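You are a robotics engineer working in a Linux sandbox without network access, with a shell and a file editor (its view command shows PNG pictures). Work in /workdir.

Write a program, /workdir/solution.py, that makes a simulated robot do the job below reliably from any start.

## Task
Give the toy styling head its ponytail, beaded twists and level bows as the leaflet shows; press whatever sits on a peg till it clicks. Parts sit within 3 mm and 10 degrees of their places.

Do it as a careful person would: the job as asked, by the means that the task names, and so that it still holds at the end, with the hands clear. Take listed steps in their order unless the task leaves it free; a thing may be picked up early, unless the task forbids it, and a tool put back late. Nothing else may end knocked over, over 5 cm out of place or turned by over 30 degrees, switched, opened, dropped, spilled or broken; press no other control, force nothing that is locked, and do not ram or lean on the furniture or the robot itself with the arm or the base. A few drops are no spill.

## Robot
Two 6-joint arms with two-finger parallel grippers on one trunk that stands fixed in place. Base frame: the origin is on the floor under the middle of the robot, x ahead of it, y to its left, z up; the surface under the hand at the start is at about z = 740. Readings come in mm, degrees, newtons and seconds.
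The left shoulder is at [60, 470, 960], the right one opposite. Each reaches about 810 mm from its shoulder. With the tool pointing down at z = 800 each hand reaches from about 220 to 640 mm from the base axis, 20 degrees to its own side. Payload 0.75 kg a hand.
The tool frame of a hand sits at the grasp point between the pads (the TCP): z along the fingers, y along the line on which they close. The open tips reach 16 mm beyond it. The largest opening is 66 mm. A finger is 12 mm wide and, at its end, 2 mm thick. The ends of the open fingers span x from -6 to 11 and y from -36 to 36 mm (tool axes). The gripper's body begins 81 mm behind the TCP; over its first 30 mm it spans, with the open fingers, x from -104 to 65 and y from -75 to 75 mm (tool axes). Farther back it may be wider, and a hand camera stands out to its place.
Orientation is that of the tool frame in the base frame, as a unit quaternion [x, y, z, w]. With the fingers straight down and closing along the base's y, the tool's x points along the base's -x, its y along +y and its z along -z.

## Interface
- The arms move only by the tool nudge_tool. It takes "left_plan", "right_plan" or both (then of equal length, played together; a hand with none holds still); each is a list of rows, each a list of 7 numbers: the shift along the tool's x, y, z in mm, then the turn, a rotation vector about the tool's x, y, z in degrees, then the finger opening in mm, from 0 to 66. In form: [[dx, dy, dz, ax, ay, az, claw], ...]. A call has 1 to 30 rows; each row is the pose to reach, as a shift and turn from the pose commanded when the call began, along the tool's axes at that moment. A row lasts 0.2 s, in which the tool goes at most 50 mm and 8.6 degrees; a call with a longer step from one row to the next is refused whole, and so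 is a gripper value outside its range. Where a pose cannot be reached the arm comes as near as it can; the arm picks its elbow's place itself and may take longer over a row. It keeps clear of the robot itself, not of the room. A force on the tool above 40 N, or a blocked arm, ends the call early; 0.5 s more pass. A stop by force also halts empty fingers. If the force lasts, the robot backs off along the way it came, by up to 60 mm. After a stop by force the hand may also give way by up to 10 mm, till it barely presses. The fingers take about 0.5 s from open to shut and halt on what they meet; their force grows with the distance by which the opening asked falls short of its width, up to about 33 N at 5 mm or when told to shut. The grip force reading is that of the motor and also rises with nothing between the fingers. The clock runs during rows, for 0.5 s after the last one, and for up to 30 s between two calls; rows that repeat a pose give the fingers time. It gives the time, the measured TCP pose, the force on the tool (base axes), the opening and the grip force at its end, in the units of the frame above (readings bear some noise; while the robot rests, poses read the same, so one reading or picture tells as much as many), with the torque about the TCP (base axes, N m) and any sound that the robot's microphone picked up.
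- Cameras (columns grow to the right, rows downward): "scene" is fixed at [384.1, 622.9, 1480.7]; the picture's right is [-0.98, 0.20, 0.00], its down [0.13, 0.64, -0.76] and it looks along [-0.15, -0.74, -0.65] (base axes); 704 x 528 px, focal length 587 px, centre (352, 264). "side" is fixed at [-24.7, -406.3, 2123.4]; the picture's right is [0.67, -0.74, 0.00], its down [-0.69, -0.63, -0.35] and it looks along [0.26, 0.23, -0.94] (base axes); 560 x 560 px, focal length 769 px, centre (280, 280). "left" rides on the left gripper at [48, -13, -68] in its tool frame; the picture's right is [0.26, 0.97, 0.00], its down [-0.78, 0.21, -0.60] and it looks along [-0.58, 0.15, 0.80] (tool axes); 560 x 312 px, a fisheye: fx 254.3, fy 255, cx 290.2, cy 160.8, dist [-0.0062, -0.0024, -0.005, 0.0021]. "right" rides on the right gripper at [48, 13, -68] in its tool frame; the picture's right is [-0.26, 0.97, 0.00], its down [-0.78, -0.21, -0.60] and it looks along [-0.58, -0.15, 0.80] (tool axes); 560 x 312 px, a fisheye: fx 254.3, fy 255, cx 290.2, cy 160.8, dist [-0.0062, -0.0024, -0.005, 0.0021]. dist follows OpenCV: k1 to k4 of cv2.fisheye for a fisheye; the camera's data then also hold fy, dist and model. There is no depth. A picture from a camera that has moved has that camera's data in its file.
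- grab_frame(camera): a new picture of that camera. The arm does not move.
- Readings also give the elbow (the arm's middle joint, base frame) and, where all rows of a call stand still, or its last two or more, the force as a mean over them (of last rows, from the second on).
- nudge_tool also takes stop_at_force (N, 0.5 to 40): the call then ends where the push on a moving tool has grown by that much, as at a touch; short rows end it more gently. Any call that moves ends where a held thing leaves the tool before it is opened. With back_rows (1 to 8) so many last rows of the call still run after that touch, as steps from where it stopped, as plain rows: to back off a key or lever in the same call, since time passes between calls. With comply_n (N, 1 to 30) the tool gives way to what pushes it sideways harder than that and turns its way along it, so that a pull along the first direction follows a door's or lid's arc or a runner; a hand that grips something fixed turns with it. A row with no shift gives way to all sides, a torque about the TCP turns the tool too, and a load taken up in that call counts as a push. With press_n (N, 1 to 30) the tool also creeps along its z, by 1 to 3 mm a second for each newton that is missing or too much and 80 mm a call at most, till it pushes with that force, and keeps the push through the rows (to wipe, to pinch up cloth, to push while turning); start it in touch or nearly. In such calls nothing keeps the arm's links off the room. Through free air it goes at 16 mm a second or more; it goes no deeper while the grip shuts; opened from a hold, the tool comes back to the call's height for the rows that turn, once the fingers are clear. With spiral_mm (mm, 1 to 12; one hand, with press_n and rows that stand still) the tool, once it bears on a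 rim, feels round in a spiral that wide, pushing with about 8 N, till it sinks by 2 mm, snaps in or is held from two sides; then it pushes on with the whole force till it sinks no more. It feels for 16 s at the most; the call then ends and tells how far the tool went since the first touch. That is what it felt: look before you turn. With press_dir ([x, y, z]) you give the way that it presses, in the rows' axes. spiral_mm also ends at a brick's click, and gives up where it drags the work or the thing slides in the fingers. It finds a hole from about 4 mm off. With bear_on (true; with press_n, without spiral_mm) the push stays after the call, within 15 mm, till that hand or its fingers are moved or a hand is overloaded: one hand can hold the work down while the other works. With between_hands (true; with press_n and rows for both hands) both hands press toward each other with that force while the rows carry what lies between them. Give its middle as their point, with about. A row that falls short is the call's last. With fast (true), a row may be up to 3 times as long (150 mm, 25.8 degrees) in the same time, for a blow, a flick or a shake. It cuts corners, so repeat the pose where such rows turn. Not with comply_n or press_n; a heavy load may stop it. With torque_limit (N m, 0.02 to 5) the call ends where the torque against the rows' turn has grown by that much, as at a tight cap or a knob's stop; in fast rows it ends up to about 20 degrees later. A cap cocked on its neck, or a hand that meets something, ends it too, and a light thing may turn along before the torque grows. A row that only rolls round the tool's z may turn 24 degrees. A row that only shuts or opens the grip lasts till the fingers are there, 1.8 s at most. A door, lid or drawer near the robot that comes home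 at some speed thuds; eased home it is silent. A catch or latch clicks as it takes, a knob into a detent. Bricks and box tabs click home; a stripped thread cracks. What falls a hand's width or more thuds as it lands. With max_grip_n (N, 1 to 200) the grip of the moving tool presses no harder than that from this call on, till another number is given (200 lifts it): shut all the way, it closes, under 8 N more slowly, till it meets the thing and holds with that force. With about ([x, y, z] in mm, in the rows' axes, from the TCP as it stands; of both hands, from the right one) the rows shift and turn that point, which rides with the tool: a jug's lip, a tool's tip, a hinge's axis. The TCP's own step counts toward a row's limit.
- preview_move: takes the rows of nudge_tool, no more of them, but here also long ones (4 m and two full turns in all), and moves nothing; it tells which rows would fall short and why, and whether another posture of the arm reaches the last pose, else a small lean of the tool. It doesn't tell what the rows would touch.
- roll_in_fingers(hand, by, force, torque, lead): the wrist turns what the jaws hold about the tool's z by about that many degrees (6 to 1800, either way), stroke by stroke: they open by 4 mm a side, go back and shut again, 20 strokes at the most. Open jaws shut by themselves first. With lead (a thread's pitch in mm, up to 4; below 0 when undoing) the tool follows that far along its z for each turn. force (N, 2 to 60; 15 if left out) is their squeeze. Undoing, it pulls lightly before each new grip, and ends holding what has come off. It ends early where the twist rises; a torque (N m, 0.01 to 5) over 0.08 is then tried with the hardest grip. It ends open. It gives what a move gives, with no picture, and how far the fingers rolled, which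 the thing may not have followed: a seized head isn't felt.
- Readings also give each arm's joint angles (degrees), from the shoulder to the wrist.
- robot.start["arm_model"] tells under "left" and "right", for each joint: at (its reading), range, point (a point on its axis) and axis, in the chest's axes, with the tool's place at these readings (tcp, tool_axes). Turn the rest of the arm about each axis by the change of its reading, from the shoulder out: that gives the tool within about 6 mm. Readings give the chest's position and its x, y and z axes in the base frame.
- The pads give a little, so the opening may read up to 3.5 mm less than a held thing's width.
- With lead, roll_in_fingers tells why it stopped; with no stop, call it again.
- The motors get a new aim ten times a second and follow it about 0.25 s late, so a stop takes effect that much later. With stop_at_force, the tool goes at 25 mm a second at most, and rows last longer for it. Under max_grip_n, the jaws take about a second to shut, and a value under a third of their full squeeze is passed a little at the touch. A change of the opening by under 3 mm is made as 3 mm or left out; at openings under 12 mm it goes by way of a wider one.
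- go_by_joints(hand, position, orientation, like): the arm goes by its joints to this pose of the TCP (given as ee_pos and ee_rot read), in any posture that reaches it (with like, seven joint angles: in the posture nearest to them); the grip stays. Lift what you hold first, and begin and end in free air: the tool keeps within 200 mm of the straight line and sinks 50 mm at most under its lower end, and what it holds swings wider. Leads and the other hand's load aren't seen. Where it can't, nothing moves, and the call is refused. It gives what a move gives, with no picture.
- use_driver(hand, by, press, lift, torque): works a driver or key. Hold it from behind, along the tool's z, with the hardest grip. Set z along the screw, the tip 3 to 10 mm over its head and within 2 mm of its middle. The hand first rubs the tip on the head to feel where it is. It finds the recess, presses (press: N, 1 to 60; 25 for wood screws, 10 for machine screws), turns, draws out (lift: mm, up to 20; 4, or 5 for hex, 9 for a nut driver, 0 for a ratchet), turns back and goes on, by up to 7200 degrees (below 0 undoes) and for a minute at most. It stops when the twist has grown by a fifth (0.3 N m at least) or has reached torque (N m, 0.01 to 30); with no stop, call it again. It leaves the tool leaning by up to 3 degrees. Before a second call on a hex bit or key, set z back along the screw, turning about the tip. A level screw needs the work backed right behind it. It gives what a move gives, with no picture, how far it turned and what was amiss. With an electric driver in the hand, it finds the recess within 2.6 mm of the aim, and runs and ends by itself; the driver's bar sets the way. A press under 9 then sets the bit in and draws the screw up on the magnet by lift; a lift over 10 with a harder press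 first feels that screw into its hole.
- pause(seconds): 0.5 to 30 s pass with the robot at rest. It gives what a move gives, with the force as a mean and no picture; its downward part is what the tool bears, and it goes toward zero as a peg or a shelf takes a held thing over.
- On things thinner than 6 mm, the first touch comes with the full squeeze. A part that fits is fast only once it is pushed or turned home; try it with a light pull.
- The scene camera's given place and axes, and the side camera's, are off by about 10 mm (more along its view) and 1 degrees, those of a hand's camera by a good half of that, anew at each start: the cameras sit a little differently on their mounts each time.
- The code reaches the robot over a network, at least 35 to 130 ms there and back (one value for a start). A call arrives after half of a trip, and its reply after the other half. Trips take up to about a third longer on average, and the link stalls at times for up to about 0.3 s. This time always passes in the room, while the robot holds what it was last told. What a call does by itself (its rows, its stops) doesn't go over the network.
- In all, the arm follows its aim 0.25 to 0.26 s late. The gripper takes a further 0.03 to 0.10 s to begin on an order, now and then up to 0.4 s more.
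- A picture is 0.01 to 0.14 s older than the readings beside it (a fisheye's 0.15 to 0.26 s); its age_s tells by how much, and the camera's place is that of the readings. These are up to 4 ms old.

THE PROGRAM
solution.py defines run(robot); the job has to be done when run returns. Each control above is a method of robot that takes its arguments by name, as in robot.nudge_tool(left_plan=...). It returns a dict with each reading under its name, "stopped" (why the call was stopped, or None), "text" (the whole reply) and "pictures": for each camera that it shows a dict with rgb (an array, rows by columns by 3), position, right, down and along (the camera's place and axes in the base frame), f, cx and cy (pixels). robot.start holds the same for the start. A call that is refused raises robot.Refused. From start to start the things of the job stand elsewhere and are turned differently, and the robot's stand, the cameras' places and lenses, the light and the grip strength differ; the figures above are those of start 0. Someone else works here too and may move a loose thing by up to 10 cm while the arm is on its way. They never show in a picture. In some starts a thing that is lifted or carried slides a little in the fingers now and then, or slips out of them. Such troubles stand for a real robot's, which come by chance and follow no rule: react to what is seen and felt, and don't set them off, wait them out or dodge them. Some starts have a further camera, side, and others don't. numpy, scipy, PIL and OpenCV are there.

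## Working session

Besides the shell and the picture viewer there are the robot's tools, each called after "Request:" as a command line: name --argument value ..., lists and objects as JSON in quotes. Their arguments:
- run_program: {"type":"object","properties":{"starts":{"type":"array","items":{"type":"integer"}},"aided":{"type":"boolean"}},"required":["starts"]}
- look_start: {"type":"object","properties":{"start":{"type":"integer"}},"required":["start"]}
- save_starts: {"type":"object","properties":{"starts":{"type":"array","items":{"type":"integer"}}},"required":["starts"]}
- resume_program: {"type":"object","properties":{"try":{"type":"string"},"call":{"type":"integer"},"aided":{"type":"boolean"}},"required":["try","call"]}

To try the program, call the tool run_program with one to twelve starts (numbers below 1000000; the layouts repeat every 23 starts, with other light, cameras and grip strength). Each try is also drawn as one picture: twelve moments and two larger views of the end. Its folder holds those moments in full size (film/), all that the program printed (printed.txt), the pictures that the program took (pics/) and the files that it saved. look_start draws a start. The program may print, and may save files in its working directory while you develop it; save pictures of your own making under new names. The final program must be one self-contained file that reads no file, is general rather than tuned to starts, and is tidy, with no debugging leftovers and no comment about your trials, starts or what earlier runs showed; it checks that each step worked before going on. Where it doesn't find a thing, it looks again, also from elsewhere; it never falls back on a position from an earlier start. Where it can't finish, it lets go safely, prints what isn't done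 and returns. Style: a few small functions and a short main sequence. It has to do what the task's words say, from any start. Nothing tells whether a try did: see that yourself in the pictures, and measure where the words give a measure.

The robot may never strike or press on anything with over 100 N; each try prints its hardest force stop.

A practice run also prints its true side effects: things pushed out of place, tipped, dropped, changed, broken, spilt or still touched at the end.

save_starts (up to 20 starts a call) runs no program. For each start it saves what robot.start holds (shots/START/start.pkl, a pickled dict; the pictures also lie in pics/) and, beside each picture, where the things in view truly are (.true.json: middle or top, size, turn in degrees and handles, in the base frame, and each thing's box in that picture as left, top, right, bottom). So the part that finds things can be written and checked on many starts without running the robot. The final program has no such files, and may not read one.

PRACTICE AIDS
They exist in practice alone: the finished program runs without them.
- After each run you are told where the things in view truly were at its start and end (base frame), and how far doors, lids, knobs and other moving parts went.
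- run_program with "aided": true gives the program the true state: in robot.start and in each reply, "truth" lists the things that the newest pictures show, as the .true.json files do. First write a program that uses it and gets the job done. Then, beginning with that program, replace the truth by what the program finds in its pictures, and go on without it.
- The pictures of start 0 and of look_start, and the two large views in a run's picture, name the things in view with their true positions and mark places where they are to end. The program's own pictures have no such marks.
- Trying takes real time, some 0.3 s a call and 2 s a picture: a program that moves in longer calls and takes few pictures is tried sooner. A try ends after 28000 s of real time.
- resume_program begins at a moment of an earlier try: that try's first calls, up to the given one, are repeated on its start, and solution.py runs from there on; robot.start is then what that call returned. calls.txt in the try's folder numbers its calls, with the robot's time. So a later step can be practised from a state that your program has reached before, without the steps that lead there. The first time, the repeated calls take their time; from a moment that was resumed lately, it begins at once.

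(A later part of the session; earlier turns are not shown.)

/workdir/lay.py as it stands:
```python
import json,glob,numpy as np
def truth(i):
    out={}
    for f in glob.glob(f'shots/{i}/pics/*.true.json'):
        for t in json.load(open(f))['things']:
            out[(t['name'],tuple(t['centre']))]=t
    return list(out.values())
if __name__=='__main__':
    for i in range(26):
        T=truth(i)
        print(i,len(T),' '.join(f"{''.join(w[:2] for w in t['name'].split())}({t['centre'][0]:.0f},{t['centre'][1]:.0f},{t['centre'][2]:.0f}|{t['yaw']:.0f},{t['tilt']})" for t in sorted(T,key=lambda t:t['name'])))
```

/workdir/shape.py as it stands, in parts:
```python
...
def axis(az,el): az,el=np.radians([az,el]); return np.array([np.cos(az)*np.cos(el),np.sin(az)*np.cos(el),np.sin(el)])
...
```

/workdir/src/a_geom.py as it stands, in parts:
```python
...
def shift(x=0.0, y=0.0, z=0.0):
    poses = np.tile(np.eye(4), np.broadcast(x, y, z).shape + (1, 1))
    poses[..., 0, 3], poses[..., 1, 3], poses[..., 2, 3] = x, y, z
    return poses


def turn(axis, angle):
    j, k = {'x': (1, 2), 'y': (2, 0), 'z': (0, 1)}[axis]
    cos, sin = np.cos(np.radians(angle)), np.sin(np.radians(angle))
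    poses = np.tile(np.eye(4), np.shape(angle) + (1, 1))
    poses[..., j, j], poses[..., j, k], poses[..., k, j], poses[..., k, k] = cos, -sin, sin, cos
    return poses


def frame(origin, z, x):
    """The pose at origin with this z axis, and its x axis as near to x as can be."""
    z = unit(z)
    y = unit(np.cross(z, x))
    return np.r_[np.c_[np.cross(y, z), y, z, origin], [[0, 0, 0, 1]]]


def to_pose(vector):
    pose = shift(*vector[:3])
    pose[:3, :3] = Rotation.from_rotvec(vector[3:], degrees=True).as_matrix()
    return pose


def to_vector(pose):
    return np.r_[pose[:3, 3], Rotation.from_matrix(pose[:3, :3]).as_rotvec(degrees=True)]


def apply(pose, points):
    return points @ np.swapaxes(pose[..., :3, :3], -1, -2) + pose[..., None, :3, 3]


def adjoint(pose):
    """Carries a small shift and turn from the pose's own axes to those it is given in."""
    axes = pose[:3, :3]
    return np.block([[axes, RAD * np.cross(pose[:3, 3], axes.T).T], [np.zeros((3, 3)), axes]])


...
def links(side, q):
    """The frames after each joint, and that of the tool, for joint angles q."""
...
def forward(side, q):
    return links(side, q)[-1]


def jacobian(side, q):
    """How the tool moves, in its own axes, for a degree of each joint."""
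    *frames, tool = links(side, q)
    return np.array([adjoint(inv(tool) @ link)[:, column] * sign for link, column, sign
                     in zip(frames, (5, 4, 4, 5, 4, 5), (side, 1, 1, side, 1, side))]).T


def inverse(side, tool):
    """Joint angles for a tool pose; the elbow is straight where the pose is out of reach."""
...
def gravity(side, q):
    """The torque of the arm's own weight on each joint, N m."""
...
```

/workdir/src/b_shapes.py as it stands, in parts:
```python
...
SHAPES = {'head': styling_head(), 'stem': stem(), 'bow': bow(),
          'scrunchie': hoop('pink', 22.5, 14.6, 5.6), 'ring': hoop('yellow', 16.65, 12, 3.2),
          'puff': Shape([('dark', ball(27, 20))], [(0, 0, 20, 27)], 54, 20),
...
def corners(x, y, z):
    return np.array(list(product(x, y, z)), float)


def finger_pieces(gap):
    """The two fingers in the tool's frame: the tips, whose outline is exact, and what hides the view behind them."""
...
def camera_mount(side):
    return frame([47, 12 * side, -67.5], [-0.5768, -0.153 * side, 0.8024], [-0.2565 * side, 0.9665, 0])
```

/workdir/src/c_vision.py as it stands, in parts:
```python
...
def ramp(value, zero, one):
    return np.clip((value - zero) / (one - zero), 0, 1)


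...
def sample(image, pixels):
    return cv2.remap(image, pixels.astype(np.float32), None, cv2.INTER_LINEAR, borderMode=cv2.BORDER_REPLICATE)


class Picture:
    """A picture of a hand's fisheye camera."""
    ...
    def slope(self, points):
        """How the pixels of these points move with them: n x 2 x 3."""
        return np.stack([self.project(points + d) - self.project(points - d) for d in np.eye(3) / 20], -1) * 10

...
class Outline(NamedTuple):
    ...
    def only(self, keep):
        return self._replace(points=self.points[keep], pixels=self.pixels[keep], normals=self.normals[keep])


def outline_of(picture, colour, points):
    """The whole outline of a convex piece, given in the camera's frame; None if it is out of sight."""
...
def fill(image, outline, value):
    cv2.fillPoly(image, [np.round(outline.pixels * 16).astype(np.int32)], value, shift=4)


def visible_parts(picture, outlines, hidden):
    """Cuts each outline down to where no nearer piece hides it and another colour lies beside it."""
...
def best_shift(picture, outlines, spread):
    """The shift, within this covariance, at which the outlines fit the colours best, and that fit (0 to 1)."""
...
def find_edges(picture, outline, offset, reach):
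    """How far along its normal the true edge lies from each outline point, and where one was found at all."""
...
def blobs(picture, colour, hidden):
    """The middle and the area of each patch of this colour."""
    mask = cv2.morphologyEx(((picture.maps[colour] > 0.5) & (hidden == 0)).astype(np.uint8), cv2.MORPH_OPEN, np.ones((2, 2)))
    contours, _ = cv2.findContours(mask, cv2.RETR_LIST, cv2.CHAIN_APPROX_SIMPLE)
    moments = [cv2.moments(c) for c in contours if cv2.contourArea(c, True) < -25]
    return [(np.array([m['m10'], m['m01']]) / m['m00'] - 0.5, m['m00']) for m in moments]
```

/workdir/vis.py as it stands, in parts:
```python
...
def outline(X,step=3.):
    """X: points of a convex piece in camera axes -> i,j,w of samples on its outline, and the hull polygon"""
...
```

```bash
cd /workdir/src
cat > d_world.py <<'E'
# ---------------------------------------------------------------- what is where

SEEN = 0.45     # the least fit of an outline that counts as a sighting


class Body:
    """A frame whose pose in its parent's frame (None: the room) is uncertain."""

    def __init__(self, name, parent=None, pose=np.eye(4)):
        self.name, self.parent, self.pose = name, parent, pose
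        self.shape = SHAPES.get(name)
        self.pieces = self.shape.pieces if self.shape else []
        self.slot = None        # its six rows of the covariance
        self.known = False      # whether it is thought to be at its pose
        self.fit = None         # how well the last picture bore that out; None if it was not in view

    def local(self):
        return self.pose, np.eye(6)

    def correct(self, change):
        self.pose = self.pose @ to_pose(change)

    def place(self):
        return self.local()[0] if self.parent is None else self.parent.place() @ self.local()[0]

    def sensitivity(self, size):
        """How the errors of all bodies move this one, in its own axes."""
        pose, own = self.local()
        rows = np.zeros((6, size)) if self.parent is None else adjoint(inv(pose)) @ self.parent.sensitivity(size)
        rows[:, self.slot] += own
        return rows


class Joints(Body):
    """An arm, whose joints stand at their readings plus unknown offsets."""

    def __init__(self, side):
        super().__init__('joints')
        self.side, self.reading, self.offsets = side, np.zeros(6), np.zeros(6)

    def local(self):
        q = self.reading + self.offsets
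        return forward(self.side, q), jacobian(self.side, q)

    def correct(self, change):
        self.offsets = self.offsets + change


class World:
    """An iterated Kalman filter over all bodies."""

    def __init__(self):
        self.bodies, self.covariance = [], np.zeros((0, 0))
        self.head = self.add(Body('head'))
        self.parts = [self.add(Body(step.part)) for step in LEAFLET]

    def add(self, body, doubt=np.ones(6)):
        body.slot = slice(len(self.covariance), len(self.covariance) + 6)
        self.bodies.append(body)
        self.covariance = np.pad(self.covariance, (0, 6))
        self.loosen(body, doubt)
        return body

    def loosen(self, body, doubt, axes=np.eye(4)):
        """Adds doubt about three shifts and three turns; axes is the body's pose in the frame they refer to."""
        scale = np.kron(np.eye(2), axes[:3, :3].T) * doubt
        self.covariance[body.slot, body.slot] += scale @ scale.T

    def fade(self, body, share):
        self.covariance[body.slot] *= share
        self.covariance[:, body.slot] *= share

    def put(self, body, parent, pose, doubt):
        """Starts a body afresh; the doubt is along the parent's axes."""
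        body.parent, body.pose, body.known = parent, pose, True
        self.fade(body, 0)
        self.loosen(body, doubt, pose)

    def missing(self):
        return [body for body in [self.head] + self.parts if not body.known]

    def view(self, camera, picture, bodies):
        """The visible outlines of the hand's fingers and these (body, pose) pairs, and what the fingers hide."""
        hidden, eye = np.zeros(picture.size[::-1], np.uint8), inv(camera.place())
        fingers = [outline_of(picture, c, apply(inv(camera.pose), p)) for c, p in camera.parent.pieces]
        fingers = [o for o in fingers if o]
        for o in fingers:
            fill(hidden, o, 1)
        pairs = [(body, outline_of(picture, c, apply(eye @ pose, p))) for body, pose in bodies for c, p in body.pieces]
        pairs = [(body, o) for body, o in pairs if o]
        hidden = cv2.dilate(hidden, np.ones((3, 3)))
        cut = visible_parts(picture, [o for _, o in pairs], hidden)
        outlines = {camera.parent: finger_outlines(picture, fingers)}
        for (body, _), o in zip(pairs, cut):
            if o.colour and len(o.pixels) >= 3:
                outlines.setdefault(body, []).append(o)
        return outlines, hidden

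    def observe(self, camera, picture, movable=None):
        """Corrects all poses by one picture. movable is a body that may have shifted, and its doubt if so."""
        size = len(self.covariance)
        spread, moved = self.covariance, np.zeros(size)
        for reach in (5, 3, 2):
            placed = [(b, b.place()) for b in [self.head] + self.parts if b.known]
            outlines, _ = self.view(camera, picture, placed)
            if any(part.parent is camera.parent for part in self.parts):
                del outlines[camera.parent]
            eye, eye_rows, evidence = inv(camera.place()), camera.sensitivity(size), []
            for body in self.bodies:
                body.fit = None
                if sum(len(o.pixels) for o in outlines.get(body, [])) < 8:
                    continue
                seen_at = eye @ body.place()
                rows = body.sensitivity(size) - adjoint(inv(seen_at)) @ eye_rows
                middle = np.concatenate([o.points for o in outlines[body]]).mean(0, keepdims=True)
                drift = np.concatenate([edge_slopes(picture, seen_at, middle, n[None]) for n in np.eye(2)]) @ rows
                offset, body.fit = best_shift(picture, outlines[body], drift @ spread @ drift.T)
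                if movable and body is movable[0] and reach == 5:
                    offset = self.follow(*movable, picture, outlines[body], drift, offset)
                if body.fit > SEEN:
                    evidence += [(rows, *e) for o in outlines[body] for e in edge_evidence(picture, seen_at, o, offset, reach)]
            change, spread = solve(evidence, inv(self.covariance), moved, reach)
            moved += change
            for body in self.bodies:
                body.correct(change[body.slot])
        self.covariance = (spread + spread.T) / 2

    def follow(self, body, doubt, picture, outlines, drift, offset):
        """Looks farther afield for a body, and lets it go there if it fits clearly better."""
        before = self.covariance.copy()
        self.loosen(body, doubt, body.pose)
        farther, fit = best_shift(picture, outlines, drift @ self.covariance @ drift.T)
        if fit > body.fit + 0.08:
            body.fit = fit
            return farther
        self.covariance = before
        return offset

    def discover(self, camera, picture):
        """Looks for the missing bodies among the patches of colour."""
        for body in sorted(self.missing(), key=lambda b: -len(b.pieces)):
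            _, hidden = self.view(camera, picture, [])
            guesses = [guess for pixel, area in blobs(picture, body.pieces[0][0], hidden)
                       for guess in self.guesses(camera, picture, body, pixel, area)]
            for fit, pose in sorted(guesses, key=lambda guess: -guess[0]):
                rivals = [p for p in self.parts if p.known and p.parent is None and overlap(p, p.pose, body, pose)]
                if all(len(rival.pieces) < len(body.pieces) for rival in rivals):
                    for rival in rivals:
                        rival.known = False
                    self.put(body, None, pose, [12, 12, 0.2, 0.2, 0.2, 5 if body is self.head else 10])
                    break

    def guesses(self, camera, picture, body, pixel, area):
        """The pose, if any, at which the body would explain this patch, and how well."""
        eye = camera.place()
        key = apply(body.shape.rest, body.pieces[0][1])
        centre = (key.min(0) + key.max(0)) / 2

        def lying_at(pixel, yaw):
            ray = eye[:3, :3] @ picture.ray(pixel)
            spot = eye[:3, 3] + ray * (TABLE + centre[2] - eye[2, 3]) / min(ray[2], -0.1)
            return shift(*spot) @ turn('z', yaw) @ shift(*-centre) @ body.shape.rest

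        pose = lying_at(pixel, 0)
        whole = outline_of(picture, None, apply(inv(eye) @ pose, body.pieces[0][1]))
        if not (whole and 150 < pose[0, 3] < 720 and abs(pose[1, 3]) < 560):
            return []
        expected = cv2.contourArea(whole.pixels.astype(np.float32))
        if not 0.45 < area / expected < (1.6 if body.shape.round else 4.5):
            return []
        others = [(b, b.place()) for b in [self.head] + self.parts if b.known and (b.parent or b is self.head)]
        yaws = range(0, 360, 10) if body.shape.lies else range(0, 180, 15) if body.name == 'bow' else [0]
        tries = []
        for yaw in yaws:
            outlines = [outline_of(picture, c, apply(inv(eye) @ lying_at(pixel, yaw), p)) for c, p in body.pieces if c]
            if all(outlines):
                outlines = visible_parts(picture, outlines, np.zeros(picture.size[::-1]))
                outlines = [o for o in outlines if len(o.pixels)]
                if outlines:
                    tries.append((*best_shift(picture, outlines, np.eye(2) * expected / 150), yaw))
        if not tries:
            return []
        offset, fit, yaw = max(tries, key=lambda t: t[1])
        pose = lying_at(pixel + offset, yaw)
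        outlines = self.view(camera, picture, others + [(body, pose)])[0].get(body, [])
        if sum(len(o.pixels) for o in outlines) < 0.6 * len(whole.pixels):
            return []
        around = np.concatenate([o.pixels + (o.probe + 2) * o.normals for o in outlines])
        on_mat = sample(picture.maps['mat'], around[None]).mean()
        return [(fit, pose)] if fit > 0.55 and on_mat > (0.3 if body is self.head else 0.6) else []


def spheres_of(body, pose):
    spheres = np.array(body.shape.spheres, float)
    return np.c_[apply(pose, spheres[:, :3]), spheres[:, 3]]


def overlap(body, pose, other, other_pose):
    a, b = spheres_of(body, pose)[:, None], spheres_of(other, other_pose)
    return (norm(a[..., :3] - b[:, :3], axis=-1) < 0.8 * (a[..., 3] + b[:, 3])).any()


def finger_outlines(picture, fingers):
    """The edges of the finger tips that stand clear against the mat."""
    rear = np.zeros(picture.size[::-1], np.uint8)
    for o in fingers:
        if not o.colour:
            fill(rear, o, 1)
    tips = visible_parts(picture, [o for o in fingers if o.colour], cv2.dilate(rear, np.ones((7, 7))))
    return [o for o in tips if len(o.pixels) >= 3]


def edge_slopes(picture, seen_at, points, normals):
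    """How far these points move along these normals of the picture when their body shifts or turns."""
    push = np.einsum('ni,nij->nj', normals, picture.slope(points)) @ seen_at[:3, :3]
    return np.c_[push, RAD * np.cross(apply(inv(seen_at), points), push)]


def edge_evidence(picture, seen_at, outline, offset, reach):
    """The edges found along an outline, with the errors they share: a swelling and a shift of the whole piece."""
    misses, found = find_edges(picture, outline, offset, reach)
    if found.sum() < 3:
        return []
    o = outline.only(found)
    shared = 0.15 + 0.1 * picture.focal[0] / norm(o.points, axis=1).mean() + 0.002 * len(outline.pixels)
    return [(edge_slopes(picture, seen_at, o.points, o.normals), misses[found],
             np.c_[np.full(len(o.pixels), 1.5), o.normals] * shared)]


def solve(evidence, prior, moved, reach):
    """The change of all poses that best fits the edges, paying little heed to stray ones, and its covariance."""
    change = None
    for tolerance in (None, reach / 2, reach / 3, reach / 3):
        information, pull = prior.copy(), -prior @ moved
        for rows, slopes, misses, shared in evidence:
            weights = np.full(len(misses), 4 * min(1, 30 / len(misses)))
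            if tolerance:
                weights /= 1 + ((misses - slopes @ (rows @ change)) / tolerance) ** 2
            terms = np.c_[slopes, misses, shared]
            sums = terms.T @ (terms * weights[:, None])
            sums = sums[:7, :7] - sums[:7, 7:] @ inv(np.eye(3) + sums[7:, 7:]) @ sums[7:, :7]
            information += rows.T @ sums[:6, :6] @ rows
            pull += rows.T @ sums[:6, 6]
        change = np.linalg.solve(information, pull)
    return change, inv(information)
E
cat > e_plan.py <<'E'
# ---------------------------------------------------------------- planning

TILTS = {False: (-30, -15, 0, 10, 20, 30, 40), True: (-105, -90, -75, 50, 60, 75, 90, 105, 120)}
HOVER = 45      # height over a part from which it is looked at and taken
STANDOFF = 22   # distance from the tip of a pin at which a part is lined up


def obstacles(world, leave_out=()):
    """Spheres that fill the table, the robot's stand, the wall, the leaflet, the head and the parts."""
    spheres = [[(400, 0, TABLE - 1e6, 1e6)], [(110, y, 793, 42) for y in range(-600, 601, 30)]]
    if world.head.known:
        x, y = world.head.pose[:2, 3]
        spheres += [[(x + 330 + 1e6, 0, TABLE, 1e6)],
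                    [(x + 190 + 0.73 * z, y + aside, TABLE + z - 5, 45) for z in range(0, 260, 40) for aside in range(-330, 91, 42)]]
    spheres += [spheres_of(body, body.place()) for body in [world.head] + world.parts
                if body.pose[:3, 3].any() and body not in leave_out]
    return np.concatenate(spheres)


def gripper_boxes(opening):
    """The gripper as boxes in the tool's frame: (low corner, high corner, the room it should be left)."""
    boxes = [((-104, -75, -150), (65, 75, -81), 5), ((-45, -45, -235), (45, 45, -150), 5), ((30, -35, -100), (72, 35, -58), 5)]
    for x0, x1, thickness, z0, z1, room in ((-2.5, 8, 3.5, 12, 16, 0), (-4.5, 10, 5.7, 6, 12, 0), (-7.5, 12.5, 10.7, -6, 6, 0),
                                            (-11, 15.5, 17.5, -22, -6, 1), (-20, 29, 38, -81, -22, 2)):
        boxes += [((x0, opening / 2, z0), (x1, opening / 2 + thickness, z1), room),
                  ((x0, -opening / 2 - thickness, z0), (x1, -opening / 2, z1), room)]
    return boxes


def box_clearance(frames, boxes, spheres):
    centres = apply(inv(frames), spheres[:, :3])
    return np.min([(norm(np.clip(centres, low, high) - centres, axis=-1) - spheres[:, 3] - room).min(-1)
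                   for low, high, room in boxes], 0)


def clearance(side, q, boxes, spheres):
    """How far the gripper and the forearm stay from all spheres."""
    frames = links(side, q)
    forearm = [((-35, -35, 0), (35, 35, 330), 10)]
    return np.minimum(box_clearance(frames[-1], boxes, spheres), box_clearance(frames[2], forearm, spheres))


def strain(q):
    """How awkward a posture is: infinite beyond the joints' range, large with a straight elbow or wrist."""
    cost = ramp(q[..., 2], 70, 32) ** 2 * 3 + ramp(q[..., 4], 40, 15) ** 2 * 2 + (q[..., 5] / 170) ** 2 * 0.3
    return np.where(((q > LOWEST) & (q < HIGHEST)).all(-1), cost + (q[..., 3] / 120) ** 2, np.inf)


def stroke_costs(side, strokes, boxes, spheres):
    """The cost of each stroke, a row of tool poses: infinite where it is out of reach or runs into something."""
    q = inverse(side, strokes)
    costs = strain(q).max(-1)
    fine = np.isfinite(costs)
    if fine.any():
        room = clearance(side, q[fine], boxes, spheres[1:])
        floor = np.min([apply(strokes[fine], corners(*zip(low, high)))[..., 2].min(-1) - extra for low, high, extra in boxes], 0)
        room = np.minimum(room, 8 * (floor - TABLE)).min(-1)
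        costs[fine] += np.where(room > 0, 3 * ramp(room, 8, 0) ** 2, np.inf)
    return costs


def grasp(shape, tilt):
    """The tool's pose in a part's frame, leaning from the part's axis so that the camera comes nearer to that axis."""
    cos, sin = abs(np.cos(tilt * RAD)), abs(np.sin(tilt * RAD))
    if shape.lies:
        depth = (shape.width / 2 - 2.5 - 5.2 * cos) / sin
    else:
        depth = (shape.grip - 2 - 5.2 * sin) / cos
    return shift(z=shape.grip) @ turn('y', 180 + tilt) @ shift(-2.7, 0, min(depth, 12) - 16)


def spins(shape):
    return turn('z', np.arange(0, 360, 15 if shape.round else 180))


def opening_for(shape):
    return min(shape.width + 14, 66)


def options(shape, strokes, spheres):
    """For each hand and tilt, the least cost of a stroke of the part, and the spin about its axis that has it."""
    best = {}
    for (hand, side), tilt in product(SIDES.items(), TILTS[shape.lies]):
        tools = strokes @ spins(shape)[:, None] @ grasp(shape, tilt)
        costs = stroke_costs(side, tools, gripper_boxes(opening_for(shape)), spheres)
        best[hand, tilt] = costs.min(), spins(shape)[costs.argmin()]
    return best


def table_options(shape, pose, spheres):
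    return options(shape, shift(z=np.array([0, HOVER / 2, HOVER])) @ pose, spheres)


def seat_options(world, part, carrier, step):
    stack = [p for p in world.parts if carrier in (p, p.parent) and carrier is not world.head]
    heights = np.array([0, step.travel / 2, step.travel + STANDOFF + 10])
    return options(part.shape, carrier.place() @ step.seat @ shift(z=heights), obstacles(world, stack + [part]))


class Carry(NamedTuple):
    cost: float
    hand: str
    take: np.ndarray    # the tool's pose in the part's frame when it is taken
    spin: np.ndarray    # from that to the tool's pose in the frame of the place it goes to


def best_carry(shape, sources, targets):
    carries = []
    for (hand, tilt), (cost, spin) in sources.items():
        more, final = targets[hand, tilt]
        lean = ((tilt - 50) / 90) ** 2 if shape.lies else ((tilt - 28) / 35) ** 2
        carries.append(Carry(cost + more + lean, hand, spin @ grasp(shape, tilt), final @ inv(spin)))
    return min(carries, key=lambda carry: carry.cost)


def free_spots(world, part):
    """Poses on the mat, well clear of all else, where a part can be put down to be taken anew."""
    spheres, shape = obstacles(world, [part])[1:], part.shape
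    spots = [(x, y) for x in range(240, 521, 35) for y in range(-280, 281, 35) if abs(y - world.head.pose[1, 3]) < 260
             and (norm(spheres[:, :2] - [x, y], axis=1) - spheres[:, 3]).min() > (45 if shape.lies else 32)]
    spots.sort(key=lambda spot: norm(np.subtract(spot, (300, 0.3 * part.pose[1, 3]))))
    yaws = range(0, 360, 45) if shape.lies else [0] if shape.round else range(0, 180, 45)
    return [shift(x, y, TABLE) @ turn('z', yaw) @ shape.rest for x, y in spots[:24:2] for yaw in yaws]


def plan_carry(world, part, carrier, step):
    """How to carry a part: to its seat (None) if that goes well enough, else to a spot on the mat."""
    shape, spheres = part.shape, obstacles(world, [part])
    sources, seats = table_options(shape, part.pose, spheres), seat_options(world, part, carrier, step)
    best = best_carry(shape, sources, seats), None
    least = best[0].cost
    for spot in free_spots(world, part) if least > 4 else []:
        between = table_options(shape, spot, spheres)
        first = best_carry(shape, sources, between)
        cost = first.cost + best_carry(shape, between, seats).cost + 2
        if cost < least:
            best, least = (first, spot), cost
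    return least, *best


def route(side, start, goal, boxes, spheres):
    """Postures that lead from start to goal in free air: straight if possible, else with the arm raised."""
    routes = []
    for rise, fold in product((0, 6, 12, 20, 30, 42), (0, 1, -0.5)):
        lift = np.array([0, -rise, fold * rise, 0, 0, 0])
        stops = np.array([start, start + lift, goal + lift, goal])
        if (stops[1:3] < LOWEST - 3).any() or (stops[1:3] > HIGHEST + 4).any():
            continue
        q = np.concatenate([np.linspace(a, b, 2 + int(abs(b - a).max() / 2)) for a, b in zip(stops, stops[1:])])
        at = forward(side, q)[:, :3, 3]
        wanted = np.minimum(0.3 * np.minimum(norm(at - at[0], axis=1), norm(at - at[-1], axis=1)), 25)
        routes.append(((clearance(side, q, boxes, spheres) - wanted).min(), stops))
        if routes[-1][0] > 0:
            break
    return max(routes, key=lambda r: r[0])
E
cd /workdir; cat > build.py <<'E'
import sys,glob
def source(): return '\n\n'.join(open(f).read() for f in sorted(glob.glob('/workdir/src/*.py')))
if __name__=='__main__':
    s=source()
    for f in sys.argv[1:]: s+='\n\n'+open(f).read()
    open('/workdir/solution.py','w').write(s); open('/workdir/sol.py','w').write(source())
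E
cat > tplan.py <<'E'
import build,sys,time; exec(build.source())
from lay import truth
HEAD={0:(378,-100),3:(478,100),4:(428,0),9:(428,-100),10:(478,50),12:(478,-50),18:(478,-150)}
for L,p in (((1,2,11,14,19,22),(428,-150)),((5,13),(478,-100)),((6,15),(378,-100)),((7,8,17,20),(428,-50)),((16,21),(428,50))):
    for i in L: HEAD[i]=p
NM={'ponytail stem':'stem','pink toy scrunchie':'scrunchie','yellow ponytail ring':'ring','curly hair puff':'puff','green toy bow':'bow'}
def short(n): return NM.get(n) or n.split()[0]+' '+n.split()[-1]
def tpose(t):
    n=short(t['name']); sh=SHAPES[n]; x,y,_=t['centre']
    if sh.lies: return shift(x,y,TABLE)@turn('z',t['yaw']-(90 if n=='stem' else 0))@shift(20-t['size'][2]/2)@sh.rest
    return shift(x,y,TABLE)@turn('z',t['yaw']+90)
def make(i):
    w=World(); w.put(w.head,None,shift(*HEAD[i%23],TABLE),np.ones(6))
    for t in truth(i):
        for p in w.missing():
            if p.name==short(t['name']): w.put(p,None,tpose(t),np.ones(6)); break
    return w
if __name__=='__main__':
  for i in map(int,sys.argv[1:]):
    w=make(i); out=[]; t0=time.time()
    for step in LEAFLET:
        carrier=next(b for b in [w.head]+w.parts if b.name==step.onto); s=step.part[:2]+step.part.split()[-1][:2]+':'
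        for k in range(3):
            plans=[(plan_carry(w,p,carrier,step),p) for p in w.parts if p.name==step.part and p.parent is None]
            (cost,c,spot),part=min(plans,key=lambda x:x[0][0])
            tilt=round(np.degrees(np.arctan2(c.take[2,0],-c.take[2,2])))
            s+=f'{c.hand[0]}{tilt}/{c.cost:.1f}'
            if spot is None: break
            part.pose=spot; s+='>>'
        part.parent,part.pose=carrier,step.seat; out.append(s)
    print(i,HEAD[i],' '.join(out),f'{time.time()-t0:.0f}s',flush=True)
E
export OMP_NUM_THREADS=1 OPENBLAS_NUM_THREADS=1; (python3 tplan.py 0 1 2 3 4 5 6 7 8 9 10 11 > /tmp/p1.txt 2>&1 &  python3 tplan.py 12 13 14 15 16 17 18 19 20 21 22 > /tmp/p2.txt 2>&1; wait); cat /tmp/p1.txt /tmp/p2.txt
```

```text
0 (378, -100) stst:l-105/inf scsc:r30/1.0 riri:l30/2.6 pupu:r30/0.2 pitw:l50/1.2 bltw:r75/3.5 whbe:l30/0.1 whbe:r30/0.1 pube:l30/0.1 pube:r20/0.2 pibo:l30/0.1 blbo:l40/1.8>>r30/0.4 bobo:r30/0.3 bobo:l20/0.3>>r30/0.9 6s
1 (428, -150) stst:l75/1.3 scsc:r20/0.2 riri:r20/1.5 pupu:r20/0.3 pitw:l-105/inf bltw:r90/0.8>>r50/1.0 whbe:l20/0.6 whbe:r30/0.2 pube:l30/0.3 pube:r40/0.5 pibo:l40/3.2 blbo:r30/0.1 bobo:l10/0.8 bobo:l-30/inf 12s
2 (428, -150) stst:r105/0.6>>r90/0.7 scsc:r30/0.1 riri:l-30/inf pupu:r20/0.2 pitw:l-105/inf bltw:r60/2.1 whbe:r30/0.1>>l20/0.4 whbe:r30/0.1 pube:l30/0.5 pube:r30/0.1 pibo:l20/0.4 blbo:r40/3.8 bobo:r30/0.3 bobo:l40/1.3>>r30/0.8 15s
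3 (478, 100) stst:l-105/inf scsc:l30/0.2 riri:l30/0.3 pupu:r30/1.0>>l30/0.3 pitw:l-105/inf bltw:r75/3.7 whbe:l30/0.1 whbe:r20/0.6 pube:l30/0.3 pube:r30/0.3 pibo:l30/0.2 blbo:r20/0.4 bobo:r30/0.3>>l30/0.4 bobo:l10/2.0 15s
4 (428, 0) stst:l75/1.4 scsc:r30/0.4 riri:l30/0.3 pupu:r30/0.4 pitw:l75/3.1 bltw:l-105/inf whbe:l30/0.2 whbe:r30/0.3 pube:l30/0.1 pube:r30/0.1 pibo:l30/0.1 blbo:l-30/inf bobo:l30/2.3 bobo:r30/1.5 9s
5 (478, -100) stst:l-105/inf scsc:r30/0.4 riri:r30/0.8 pupu:r20/0.6 pitw:l-105/inf bltw:r75/3.5 whbe:l20/0.4 whbe:r30/0.1 pube:l30/0.8 pube:r30/0.1 pibo:l30/0.6 blbo:r30/0.3 bobo:r0/2.0 bobo:r40/0.3>>r30/0.2 11s
6 (378, -100) stst:l60/0.8 scsc:r0/0.8 riri:l40/1.0 pupu:l40/3.9 pitw:l75/1.8 bltw:r75/2.4 whbe:r20/0.1>>l30/0.3 whbe:l-30/inf pube:l30/0.1 pube:r40/0.8 pibo:l30/0.3 blbo:r20/0.3 bobo:l20/0.9 bobo:l-30/inf 7s
7 (428, -50) stst:l75/0.8 scsc:r30/0.2 riri:l40/0.7 pupu:r20/0.6 pitw:r75/0.3>>l75/2.0 bltw:l-105/inf whbe:l30/0.4 whbe:r30/0.2 pube:l30/0.2 pube:r30/0.1 pibo:l30/0.2 blbo:r30/0.1 bobo:r30/2.8 bobo:l-30/inf 13s
8 (428, -50) stst:l50/0.7 scsc:r30/0.2 riri:r30/0.6 pupu:r30/0.4 pitw:l60/1.8 bltw:l-105/inf whbe:l30/0.2 whbe:l40/0.9>>r30/0.1 pube:l30/0.2 pube:r30/0.1 pibo:l40/0.4 blbo:r30/1.2 bobo:r-15/2.2>>l30/0.3 bobo:l-30/inf 10s
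9 (428, -100) stst:l-105/inf scsc:r20/0.2 riri:r10/0.6 pupu:r30/0.2 pitw:r75/1.8 bltw:r-90/2.8>>r50/1.0 whbe:r40/0.4>>l30/1.0 whbe:r30/2.8 pube:l30/0.2 pube:r20/0.4 pibo:l30/0.3 blbo:r30/0.7 bobo:r30/0.4 bobo:r30/3.0 12s
10 (478, 50) stst:l-105/inf scsc:r40/1.2 riri:l30/0.5 pupu:r40/1.4 pitw:l50/1.2 bltw:r120/0.8>>r75/2.1 whbe:l30/0.1 whbe:r30/0.3 pube:l30/0.3 pube:r30/0.3 pibo:l30/0.2 blbo:r30/0.5 bobo:r20/0.2>>l30/0.5 bobo:r30/0.1 11s
11 (428, -150) stst:l-105/inf scsc:r20/0.5 riri:r20/0.3 pupu:r30/0.1 pitw:l-105/inf bltw:r75/2.8 whbe:l20/0.5 whbe:r30/0.2 pube:l30/0.5 pube:r30/0.1 pibo:l20/0.4 blbo:r30/0.1 bobo:r30/0.4 bobo:l-30/inf 11s
12 (478, -50) stst:l120/1.5>>r75/0.6 scsc:r30/0.3 riri:l40/1.2 pupu:r30/0.5 pitw:l50/2.0 bltw:r50/1.1 whbe:r20/0.1>>l30/0.3 whbe:r40/0.5 pube:l30/0.6 pube:r30/0.1 pibo:l30/0.3 blbo:l-30/inf bobo:r20/0.1>>l30/0.3 bobo:r30/0.6 12s
13 (478, -100) stst:l60/1.1 scsc:r30/0.2 riri:l20/0.1>>r30/0.3 pupu:r30/0.2 pitw:l50/1.8 bltw:r75/3.1 whbe:l20/0.6 whbe:r20/0.7 pube:l30/0.7 pube:r30/0.2 pibo:l30/0.7 blbo:r30/0.2 bobo:r20/1.0 bobo:l-30/inf 5s
14 (428, -150) stst:l-105/inf scsc:r20/0.3 riri:r20/0.3 pupu:r20/0.3 pitw:l60/1.7 bltw:l-105/inf whbe:l20/0.6 whbe:r30/1.7 pube:l30/0.4 pube:r20/0.9 pibo:l30/0.8 blbo:r20/0.2 bobo:r0/1.4 bobo:l-30/inf 11s
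15 (378, -100) stst:l-90/4.8 scsc:r30/0.2 riri:l-30/inf pupu:r20/0.3 pitw:l-105/inf bltw:r60/2.7 whbe:l30/0.1 whbe:r30/0.1 pube:l20/0.4 pube:r30/0.1 pibo:l30/0.3 blbo:l-30/inf bobo:l-30/inf bobo:l-30/inf 14s
16 (428, 50) stst:l90/1.1 scsc:r40/0.5 riri:l30/0.4 pupu:r40/0.6 pitw:l105/0.5>>l50/1.6 bltw:r50/1.4 whbe:l30/0.1 whbe:r40/0.5 pube:l40/0.9 pube:l-30/inf pibo:l20/0.4 blbo:r20/0.4 bobo:l30/0.4 bobo:r30/0.1 8s
17 (428, -50) stst:l-105/inf scsc:r30/0.2 riri:l40/0.6 pupu:r30/0.3 pitw:l60/1.8 bltw:l-105/inf whbe:l20/0.4 whbe:r20/0.4 pube:l20/1.2 pube:l-30/inf pibo:l30/0.2 blbo:l40/0.4>>r20/0.4 bobo:r0/0.9>>l20/0.6 bobo:l-30/inf 14s
18 (478, -150) stst:r75/0.9 scsc:r30/0.2 riri:r30/0.4 pupu:r30/0.3 pitw:l75/3.1 bltw:r50/2.6 whbe:r40/0.4>>l30/1.2 whbe:l-30/inf pube:l30/1.3 pube:r30/0.2 pibo:l40/1.7 blbo:r30/0.1 bobo:r30/0.3 bobo:r30/1.0 6s
19 (428, -150) stst:l90/1.4 scsc:r30/0.1 riri:r30/0.3 pupu:r30/0.2 pitw:l50/1.5 bltw:r75/3.7 whbe:r30/0.3>>l20/0.4 whbe:l-30/inf pube:l30/0.5 pube:r30/0.1 pibo:l30/0.4 blbo:r30/0.2 bobo:r30/1.1 bobo:l40/1.5>>r30/0.6 7s
20 (428, -50) stst:l90/1.2 scsc:r30/0.2 riri:l30/1.5 pupu:r30/0.4 pitw:r75/1.6>>l75/2.0 bltw:l-105/inf whbe:l30/0.2 whbe:l-30/inf pube:l30/0.2 pube:r30/0.2 pibo:l30/0.3 blbo:r30/0.1 bobo:l10/1.6 bobo:r30/0.3 12s
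21 (428, 50) stst:r60/2.3 scsc:r40/0.5 riri:l30/0.3 pupu:l30/0.3 pitw:l50/1.1 bltw:r50/2.6 whbe:l30/0.2 whbe:l-30/inf pube:l30/0.1 pube:r30/0.3 pibo:l20/0.4 blbo:r30/1.8 bobo:l30/3.1 bobo:l-30/inf 5s
22 (428, -150) stst:l75/1.1 scsc:r30/0.2 riri:r20/0.2 pupu:r20/0.2 pitw:l-105/inf bltw:r50/1.3 whbe:l20/0.6 whbe:r30/0.2 pube:l30/0.4 pube:r30/0.2 pibo:l20/0.4 blbo:r30/0.1 bobo:l30/2.0 bobo:l-30/inf 7s
```

```bash
cd /workdir/src
cat > f_arm.py <<'E'
# ---------------------------------------------------------------- moving an arm

PARKED = np.array([10.0, -25, 105, 0, 95, 0])
WOBBLE = np.array([0.6, 0.6, 0.6, 0.12, 0.12, 0.12])    # what the joint offsets leave unexplained
SAG = np.array([0, 0.14, 0.15, 0.5, 0.35, 0])           # degrees for each N m of weight
PLAY = np.array([0.22, 0.1, 0.5, 0.2, 0.35, 0.2])       # how far a joint trails its aim
LOADED_PLAY = np.array([0, 0.08, 0, 0, 0, 0])           # and how much more for each N m


class Hand:
    """One arm with its gripper and camera. Its soft joints are aimed ahead of where they are to go."""

    def __init__(self, robot, world, name):
        self.robot, self.world, self.name, self.side = robot, world, name, SIDES[name]
        self.joints = world.add(Joints(self.side), [1, 1, 1, 2.5, 2.5, 2.5])
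        self.tool = world.add(Body('tool', self.joints), WOBBLE)
        self.camera = world.add(Body('camera', self.tool, camera_mount(self.side)), [5, 4, 6, 0.6, 0.6, 0.6])
        self.opening, self.way, self.learnt = 66, np.zeros(6), np.zeros((2, 6))
        self.read(robot.start)
        self.aim = self.q

    @property
    def q(self):
        return self.joints.reading

    def read(self, reply):
        pose = shift(*reply[self.name + '_ee_pos'])
        pose[:3, :3] = Rotation.from_quat(reply[self.name + '_ee_rot']).as_matrix()
        q = inverse(self.side, pose)
        share = np.exp(-(abs(q - self.q) @ [6, 6, 6, 2, 2, 1] + 1) / 200)
        self.world.fade(self.tool, share)
        self.world.loosen(self.tool, WOBBLE * np.sqrt(1 - share ** 2))
        self.tool.pose = to_pose(to_vector(self.tool.pose) * share)
        self.joints.reading, self.gap = q, reply[self.name + '_finger_gap']
        self.tool.pieces = finger_pieces(self.gap)
        return reply

    def posture(self, tool):
        """The joint readings at which the tool truly has this pose."""
        return inverse(self.side, tool @ inv(self.tool.pose)) - self.joints.offsets

    def lead(self, q, way):
        """How far ahead of q the joints must be aimed to get there when they move this way."""
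        load = gravity(self.side, q)
        return way * (PLAY + LOADED_PLAY * abs(load)) - SAG * load + np.where(way > 0, *self.learnt) * abs(way)

    def send(self, aims, pace=40, **options):
        """Runs through these joint aims at so many mm a row; gives the last reply."""
        rows, heard = [], ''
        for a, b in zip([self.aim] + aims, aims):
            probe = forward(self.side, np.linspace(a, b, 9))
            steps = np.array([to_vector(step) for step in inv(probe[:-1]) @ probe[1:]])
            length = max(norm(steps[:, :3], axis=1).max() / pace, norm(steps[:, 3:], axis=1).max() / 8)
            rows += list(np.linspace(a, b, 2 + int(8 * length))[1:])
        rows.append(aims[-1])
        for first in range(0, len(rows), 20):
            batch, start = rows[first:first + 20], inv(forward(self.side, self.aim))
            plan = [[*map(float, to_vector(start @ forward(self.side, row))), float(self.opening)] for row in batch]
            reply = self.read(self.robot.nudge_tool(**{self.name + '_plan': plan}, **options))
            self.aim = batch[-1]
            if reply['stopped']:
                self.aim, self.way = self.q + self.lead(self.q, np.zeros(6)), np.zeros(6)
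                break
        return reply

    def move(self, postures, pace=40, learn=True):
        """Goes through these postures."""
        aims, here = [], self.q
        for q in postures:
            way = np.where(abs(q - here) > 0.02, np.sign(q - here), self.way)
            aims.append(q + self.lead(q, way))
            self.way, here = way, q
        reply = self.send(aims, pace)
        if learn and not reply['stopped']:
            self.learnt += 0.8 * np.clip(here - self.q, -0.4, 0.4) * [self.way > 0, self.way < 0]
        return reply

    def glide(self, goal, pace=15, learn=True):
        """Takes the tool to a pose along a straight line."""
        start = self.tool.place()
        change = to_vector(inv(start) @ goal)
        shares = np.linspace(0, 1, 2 + int(norm(change[:3]) / pace))[1:]
        return self.move([self.posture(start @ to_pose(change * share)) for share in shares], pace, learn)

    def jump(self, q):
        """Goes to a posture by the joints, which also makes the aim known exactly."""
        aim = forward(self.side, q)
        self.read(self.robot.go_by_joints(hand=self.name, position=aim[:3, 3].tolist(), like=np.insert(q, 2, 0).tolist(),
                                          orientation=Rotation.from_matrix(aim[:3, :3]).as_quat().tolist()))
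        self.aim, self.way = q, np.zeros(6)

    def boxes(self):
        boxes = gripper_boxes(self.opening)
        for part in self.world.parts:
            if part.parent is self.tool:
                points = apply(part.pose, np.concatenate([points for _, points in part.pieces]))
                boxes.append((points.min(0), points.max(0), 0))
        return boxes

    def travel(self, goal):
        """Goes to a posture round everything that is in the way."""
        held = [part for part in self.world.parts if part.parent is self.tool]
        offsets = self.joints.offsets
        _, stops = route(self.side, self.q + offsets, goal + offsets, self.boxes(), obstacles(self.world, held))
        return self.move(list(stops[1:] - offsets))

    def grip(self, opening):
        self.opening = opening
        return self.send([self.aim] * 4)

    def look(self, movable=None, discover=False):
        picture = Picture(self.robot.grab_frame(camera=self.name)['pictures'][self.name])
        self.world.observe(self.camera, picture, movable)
        if discover:
            before = self.world.missing()
            self.world.discover(self.camera, picture)
            if self.world.missing() != before:
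                self.world.observe(self.camera, picture)

    def viewpoint(self, eye, target, roll=None):
        """The best posture from which the camera, near eye, looks at target; None if there is none."""
        cameras = frame(eye, np.subtract(target, eye), [1, 0.1, 0]) @ turn('z', np.arange(0, 360, 15))
        tools = cameras @ turn('x', -8) @ inv(self.camera.pose)
        q = self.posture(tools)
        costs = strain(q) + (abs(q[:, 5] - (self.q[5] if roll is None else roll)) / 60) ** 2
        costs[clearance(self.side, inverse(self.side, tools), self.boxes(), obstacles(self.world)) < 20] = np.inf
        return q[costs.argmin()] if np.isfinite(costs.min()) else None
E
cat > g_task.py <<'E'
# ---------------------------------------------------------------- the job

# Where a hand's camera stands (x, y toward its own side, height), where it looks, and the roll of the wrist.
OVERVIEWS = [((330, 90, 400), (380, 20), 40), ((400, 140, 390), (500, 60), -60), ((420, 330, 340), (470, 260), -30),
             ((300, 300, 330), (320, 240), 60), ((300, 120, 370), (290, 40), 130)]


def overview(hand, eye, target, roll):
    mirror = np.array([1, -hand.side, 1])
    q = hand.viewpoint(eye * mirror + TABLE * UP, np.r_[target, TABLE] * mirror, roll)
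    if q is not None:
        hand.travel(q)
        hand.look(discover=True)
E
cd /workdir
cat > dev.py <<'E'
import pickle as _pk, time as _tm
np.set_printoptions(suppress=True,linewidth=200,precision=2)
class Dev:
    def __init__(s,robot):
        s.r=robot; s.start=robot.start; s.Refused=robot.Refused; s.log=[('start',{},s.strip(robot.start))]; s.n=0
    def strip(s,rep):
        rep=dict(rep)
        if rep.get('pictures'): rep['pictures']={c:{k:v for k,v in p.items() if k!='rgb'} for c,p in rep['pictures'].items()}
        return rep
    def __getattr__(s,name):
        def call(**kw):
            s.n+=1
            try: rep=getattr(s.r,name)(**kw)
            except s.Refused as e:
                s.log.append((name,kw,{'refused':str(e)})); print('#',s.n,'REFUSED',name,e); raise
            s.log.append((name,kw,s.strip(rep)))
            extra=[l for l in rep.get('text','').split('\n') if name!='grab_frame' and l and not l.startswith(('left_','right_','chest','t:','left joints','right joints'))]
            if extra or rep.get('stopped'): print('#',s.n,name,rep.get('stopped'),extra)
            return rep
        return call
    def save(s): _pk.dump(s.log,open('log.pkl','wb'))
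_run=run
def run(robot):
    d=Dev(robot); t0=_tm.time(); c0=_tm.process_time()
    try: _run(d)
    finally:
        d.save(); print('calls',d.n,'real',round(_tm.time()-t0),'cpu',round(_tm.process_time()-c0))
E
cat > x1.py <<'E'
def run(robot):
    world=World(); hands={n:Hand(robot,world,n) for n in SIDES}
    for h in hands.values(): h.jump(PARKED)
    for h in hands.values():
        for v in OVERVIEWS:
            overview(h,*v); print(h.name,h.q.round(0),[b.name for b in world.missing()])
        h.travel(PARKED)
    print(world.head.pose[:3,3],[(h.joints.offsets,to_vector(inv(camera_mount(h.side))@h.camera.pose)) for h in hands.values()])
    L,R=hands['left'],hands['right']
    base=frame([330,60,1090],[0,0,-1],[-1,0,0])
    for roll,gap in ((0,66),(-90,66),(-90,30),(-180,30),(45,30)):
        L.opening=gap; L.travel(L.posture(base@turn('z',roll))); print('L',L.q)
        q=R.viewpoint(np.array([330,-170,1190.]),[330,60,1190.])
        if q is None: print('no view'); continue
        R.travel(q); R.look()
    R.travel(PARKED); L.travel(PARKED)
    rng=np.random.default_rng(0)
    for h,at in ((R,[380,-200,1000]),(L,[430,100,1000])):
      for k in range(3):
        T=frame(at,[.3*k-.2,-.5*h.side*-1*(k-.5),-1],[-1,k*.7,0]); ax=T[:3,2]
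        h.travel(h.posture(T@shift(z=-30)))
        for d in (-30,-8,-5,-3,-3,-3,-3,0,3,6):
            G=T@shift(.5*(d>-8),0,d); q0=h.q; h.glide(G); print(h.name[0],d,to_vector(inv(G)@h.tool.place()),'dq',h.q-q0,'e',h.q-h.posture(G),h.way.astype(int))
      print(h.learnt); h.travel(PARKED)
E
python3 build.py x1.py dev.py; python3 - <<'E'
from sol import *
for s in (-1,1): print(forward(s,PARKED).round(2))
w=World()
import pickle
class Rb: start=pickle.load(open('shots/0/start.pkl','rb'))
for n in SIDES:
    h=Hand(Rb,w,n)
    for e,t,r in OVERVIEWS:
        m=np.array([1,-h.side,1]); q=h.viewpoint(e*m+TABLE*UP,np.r_[t,TABLE]*m,r); print(q if q is None else (q.round(),forward(h.side,q)[:3,3].round()))
print(h.viewpoint(np.array([330,-170,1190.]),[330,60,1190.]))
for r in (0,-90,-180,45): print(inverse(-1,frame([330,60,1090],[0,0,-1],[-1,0,0])@turn('z',r)))
E
```

```text
[[-9.8000e-01  1.7000e-01  9.0000e-02  2.9679e+02]
 [ 1.7000e-01  9.8000e-01 -2.0000e-02  4.2825e+02]
 [-9.0000e-02  0.0000e+00 -1.0000e+00  1.1104e+03]
 [ 0.0000e+00  0.0000e+00  0.0000e+00  1.0000e+00]]
[[-9.8000e-01 -1.7000e-01  9.0000e-02  2.9679e+02]
 [-1.7000e-01  9.8000e-01  2.0000e-02 -4.2825e+02]
 [-9.0000e-02  0.0000e+00 -1.0000e+00  1.1104e+03]
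 [ 0.0000e+00  0.0000e+00  0.0000e+00  1.0000e+00]]
(array([41., 20., 69., 31., 87., 59.]), array([ 349.,   82., 1059.]))
(array([ 57.,  22.,  67., -33.,  85., -79.]), array([ 413.,  116., 1052.]))
(array([ 23.,  22.,  72.,  -0., 101., -31.]), array([ 439.,  307., 1002.]))
(array([ 11., -14., 128.,  42.,  66.,  58.]), array([307., 295., 987.]))
(array([ 49.,  -7., 113.,  28.,  41., 130.]), array([ 295.,  112., 1027.]))
(array([41., 18., 71., 31., 85., 62.]), array([ 348.,  -82., 1059.]))
(array([ 57.,  23.,  65., -32.,  87., -77.]), array([ 414., -116., 1052.]))
(array([ 23.,  22.,  72.,   1., 102., -28.]), array([ 440., -308., 1002.]))
(array([ 11., -16., 130.,  43.,  64.,  61.]), array([ 306., -295.,  987.]))
(array([ 50.,  -7., 114.,  24.,  39., 137.]), array([ 294., -112., 1027.]))
[ 40.45269816   2.31043953 122.15664417 142.20278018  73.42563998
  36.86884295]
[ 56.633634    32.33316915  36.50422758  -0.         111.16260327
  56.633634  ]
[ 56.633634    32.33316915  36.50422758  -0.         111.16260327
 146.633634  ]
[  56.633634     32.33316915   36.50422758   -0.          111.16260327
 -123.366366  ]
[ 56.633634    32.33316915  36.50422758  -0.         111.16260327
  11.633634  ]
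```

```bash
cd /workdir; sed -i 's/\[330,60,1090\]/[330,90,1090]/; s/\[330,60,1190.\]/[330,90,1190.]/' x1.py; python3 build.py x1.py dev.py
```

```text
(no output)
```

Request:
run_program --starts '[1]'

```text
start 1: the program crashed; ended at 7 s after 4 calls; force stops 0; side effects: none; picture: runs/007_start1/film.png
truly, at the start (base frame, mm): pink toy scrunchie middle [327.0, -355.0, 747.0], turned 97.0 degrees; yellow ponytail ring middle [316.0, -191.0, 746.0], turned -83.0 degrees; white hair bead middle [462.0, -364.0, 748.0], turned -8.0 degrees; purple hair bead middle [299.0, 107.0, 748.0], turned -12.0 degrees; white hair bead middle [255.0, -59.0, 748.0], turned -142.0 degrees; purple hair bead middle [350.0, -245.0, 748.0], turned -167.0 degrees; ponytail stem middle [381.0, 28.0, 751.0], turned -150.0 degrees; curly hair puff middle [479.0, -291.0, 763.0], turned -54.0 degrees; pink banded hair twist middle [601.0, 115.0, 750.0], turned -148.0 degrees; pink ball bobble middle [511.0, -50.0, 751.0], turned -136.0 degrees; blue banded hair twist middle [521.0, -451.0, 750.0], turned 12.0 degrees; blue ball bobble middle [256.0, -383.0, 751.0], turned -114.0 degrees; green toy bow middle [440.0, 45.0, 748.0], turned -95.0 degrees; green toy bow middle [505.0, -204.0, 748.0], turned -14.0 degrees
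truly, at the end (base frame, mm): pink toy scrunchie middle [327.0, -355.0, 747.0], turned 97.0 degrees; yellow ponytail ring middle [316.0, -191.0, 746.0], turned -83.0 degrees; white hair bead middle [462.0, -364.0, 748.0], turned -8.0 degrees; purple hair bead middle [299.0, 107.0, 748.0], turned -12.0 degrees; white hair bead middle [255.0, -59.0, 748.0], turned -142.0 degrees; purple hair bead middle [350.0, -245.0, 748.0], turned -167.0 degrees; ponytail stem middle [381.0, 28.0, 751.0], turned -150.0 degrees; curly hair puff middle [479.0, -291.0, 763.0], turned -54.0 degrees; pink banded hair twist middle [601.0, 115.0, 750.0], turned -148.0 degrees; pink ball bobble middle [511.0, -50.0, 751.0], turned -136.0 degrees; blue banded hair twist middle [521.0, -451.0, 750.0], turned 12.0 degrees; blue ball bobble middle [256.0, -383.0, 751.0], turned -114.0 degrees; green toy bow middle [440.0, 45.0, 748.0], turned -95.0 degrees; green toy bow middle [505.0, -204.0, 748.0], turned -14.0 degrees
calls 4 real 5 cpu 0
Traceback (most recent call last):
  File "solution.py", line 1020, in run
    try: _run(d)
         ~~~~^^^
  File "solution.py", line 975, in run
    overview(h,*v); print(h.name,h.q.round(0),[b.name for b in world.missing()])
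    ~~~~~~~~^^^^^^
  File "solution.py", line 967, in overview
    hand.look(discover=True)
    ~~~~~~~~~^^^^^^^^^^^^^^^
  File "solution.py", line 938, in look
    self.world.observe(self.camera, picture, movable)
    ~~~~~~~~~~~~~~~~~~^^^^^^^^^^^^^^^^^^^^^^^^^^^^^^^
  File "solution.py", line 543, in observe
    change, spread = solve(evidence, inv(self.covariance), moved, reach)
                     ~~~~~^^^^^^^^^^^^^^^^^^^^^^^^^^^^^^^^^^^^^^^^^^^^^^
  File "solution.py", line 659, in solve
    weights /= 1 + ((misses - slopes @ (rows @ change)) / tolerance) ** 2
numpy._core._exceptions._UFuncOutputCastingError: Cannot cast ufunc 'divide' output from dtype('float64') to dtype('int64') with casting rule 'same_kind'
```

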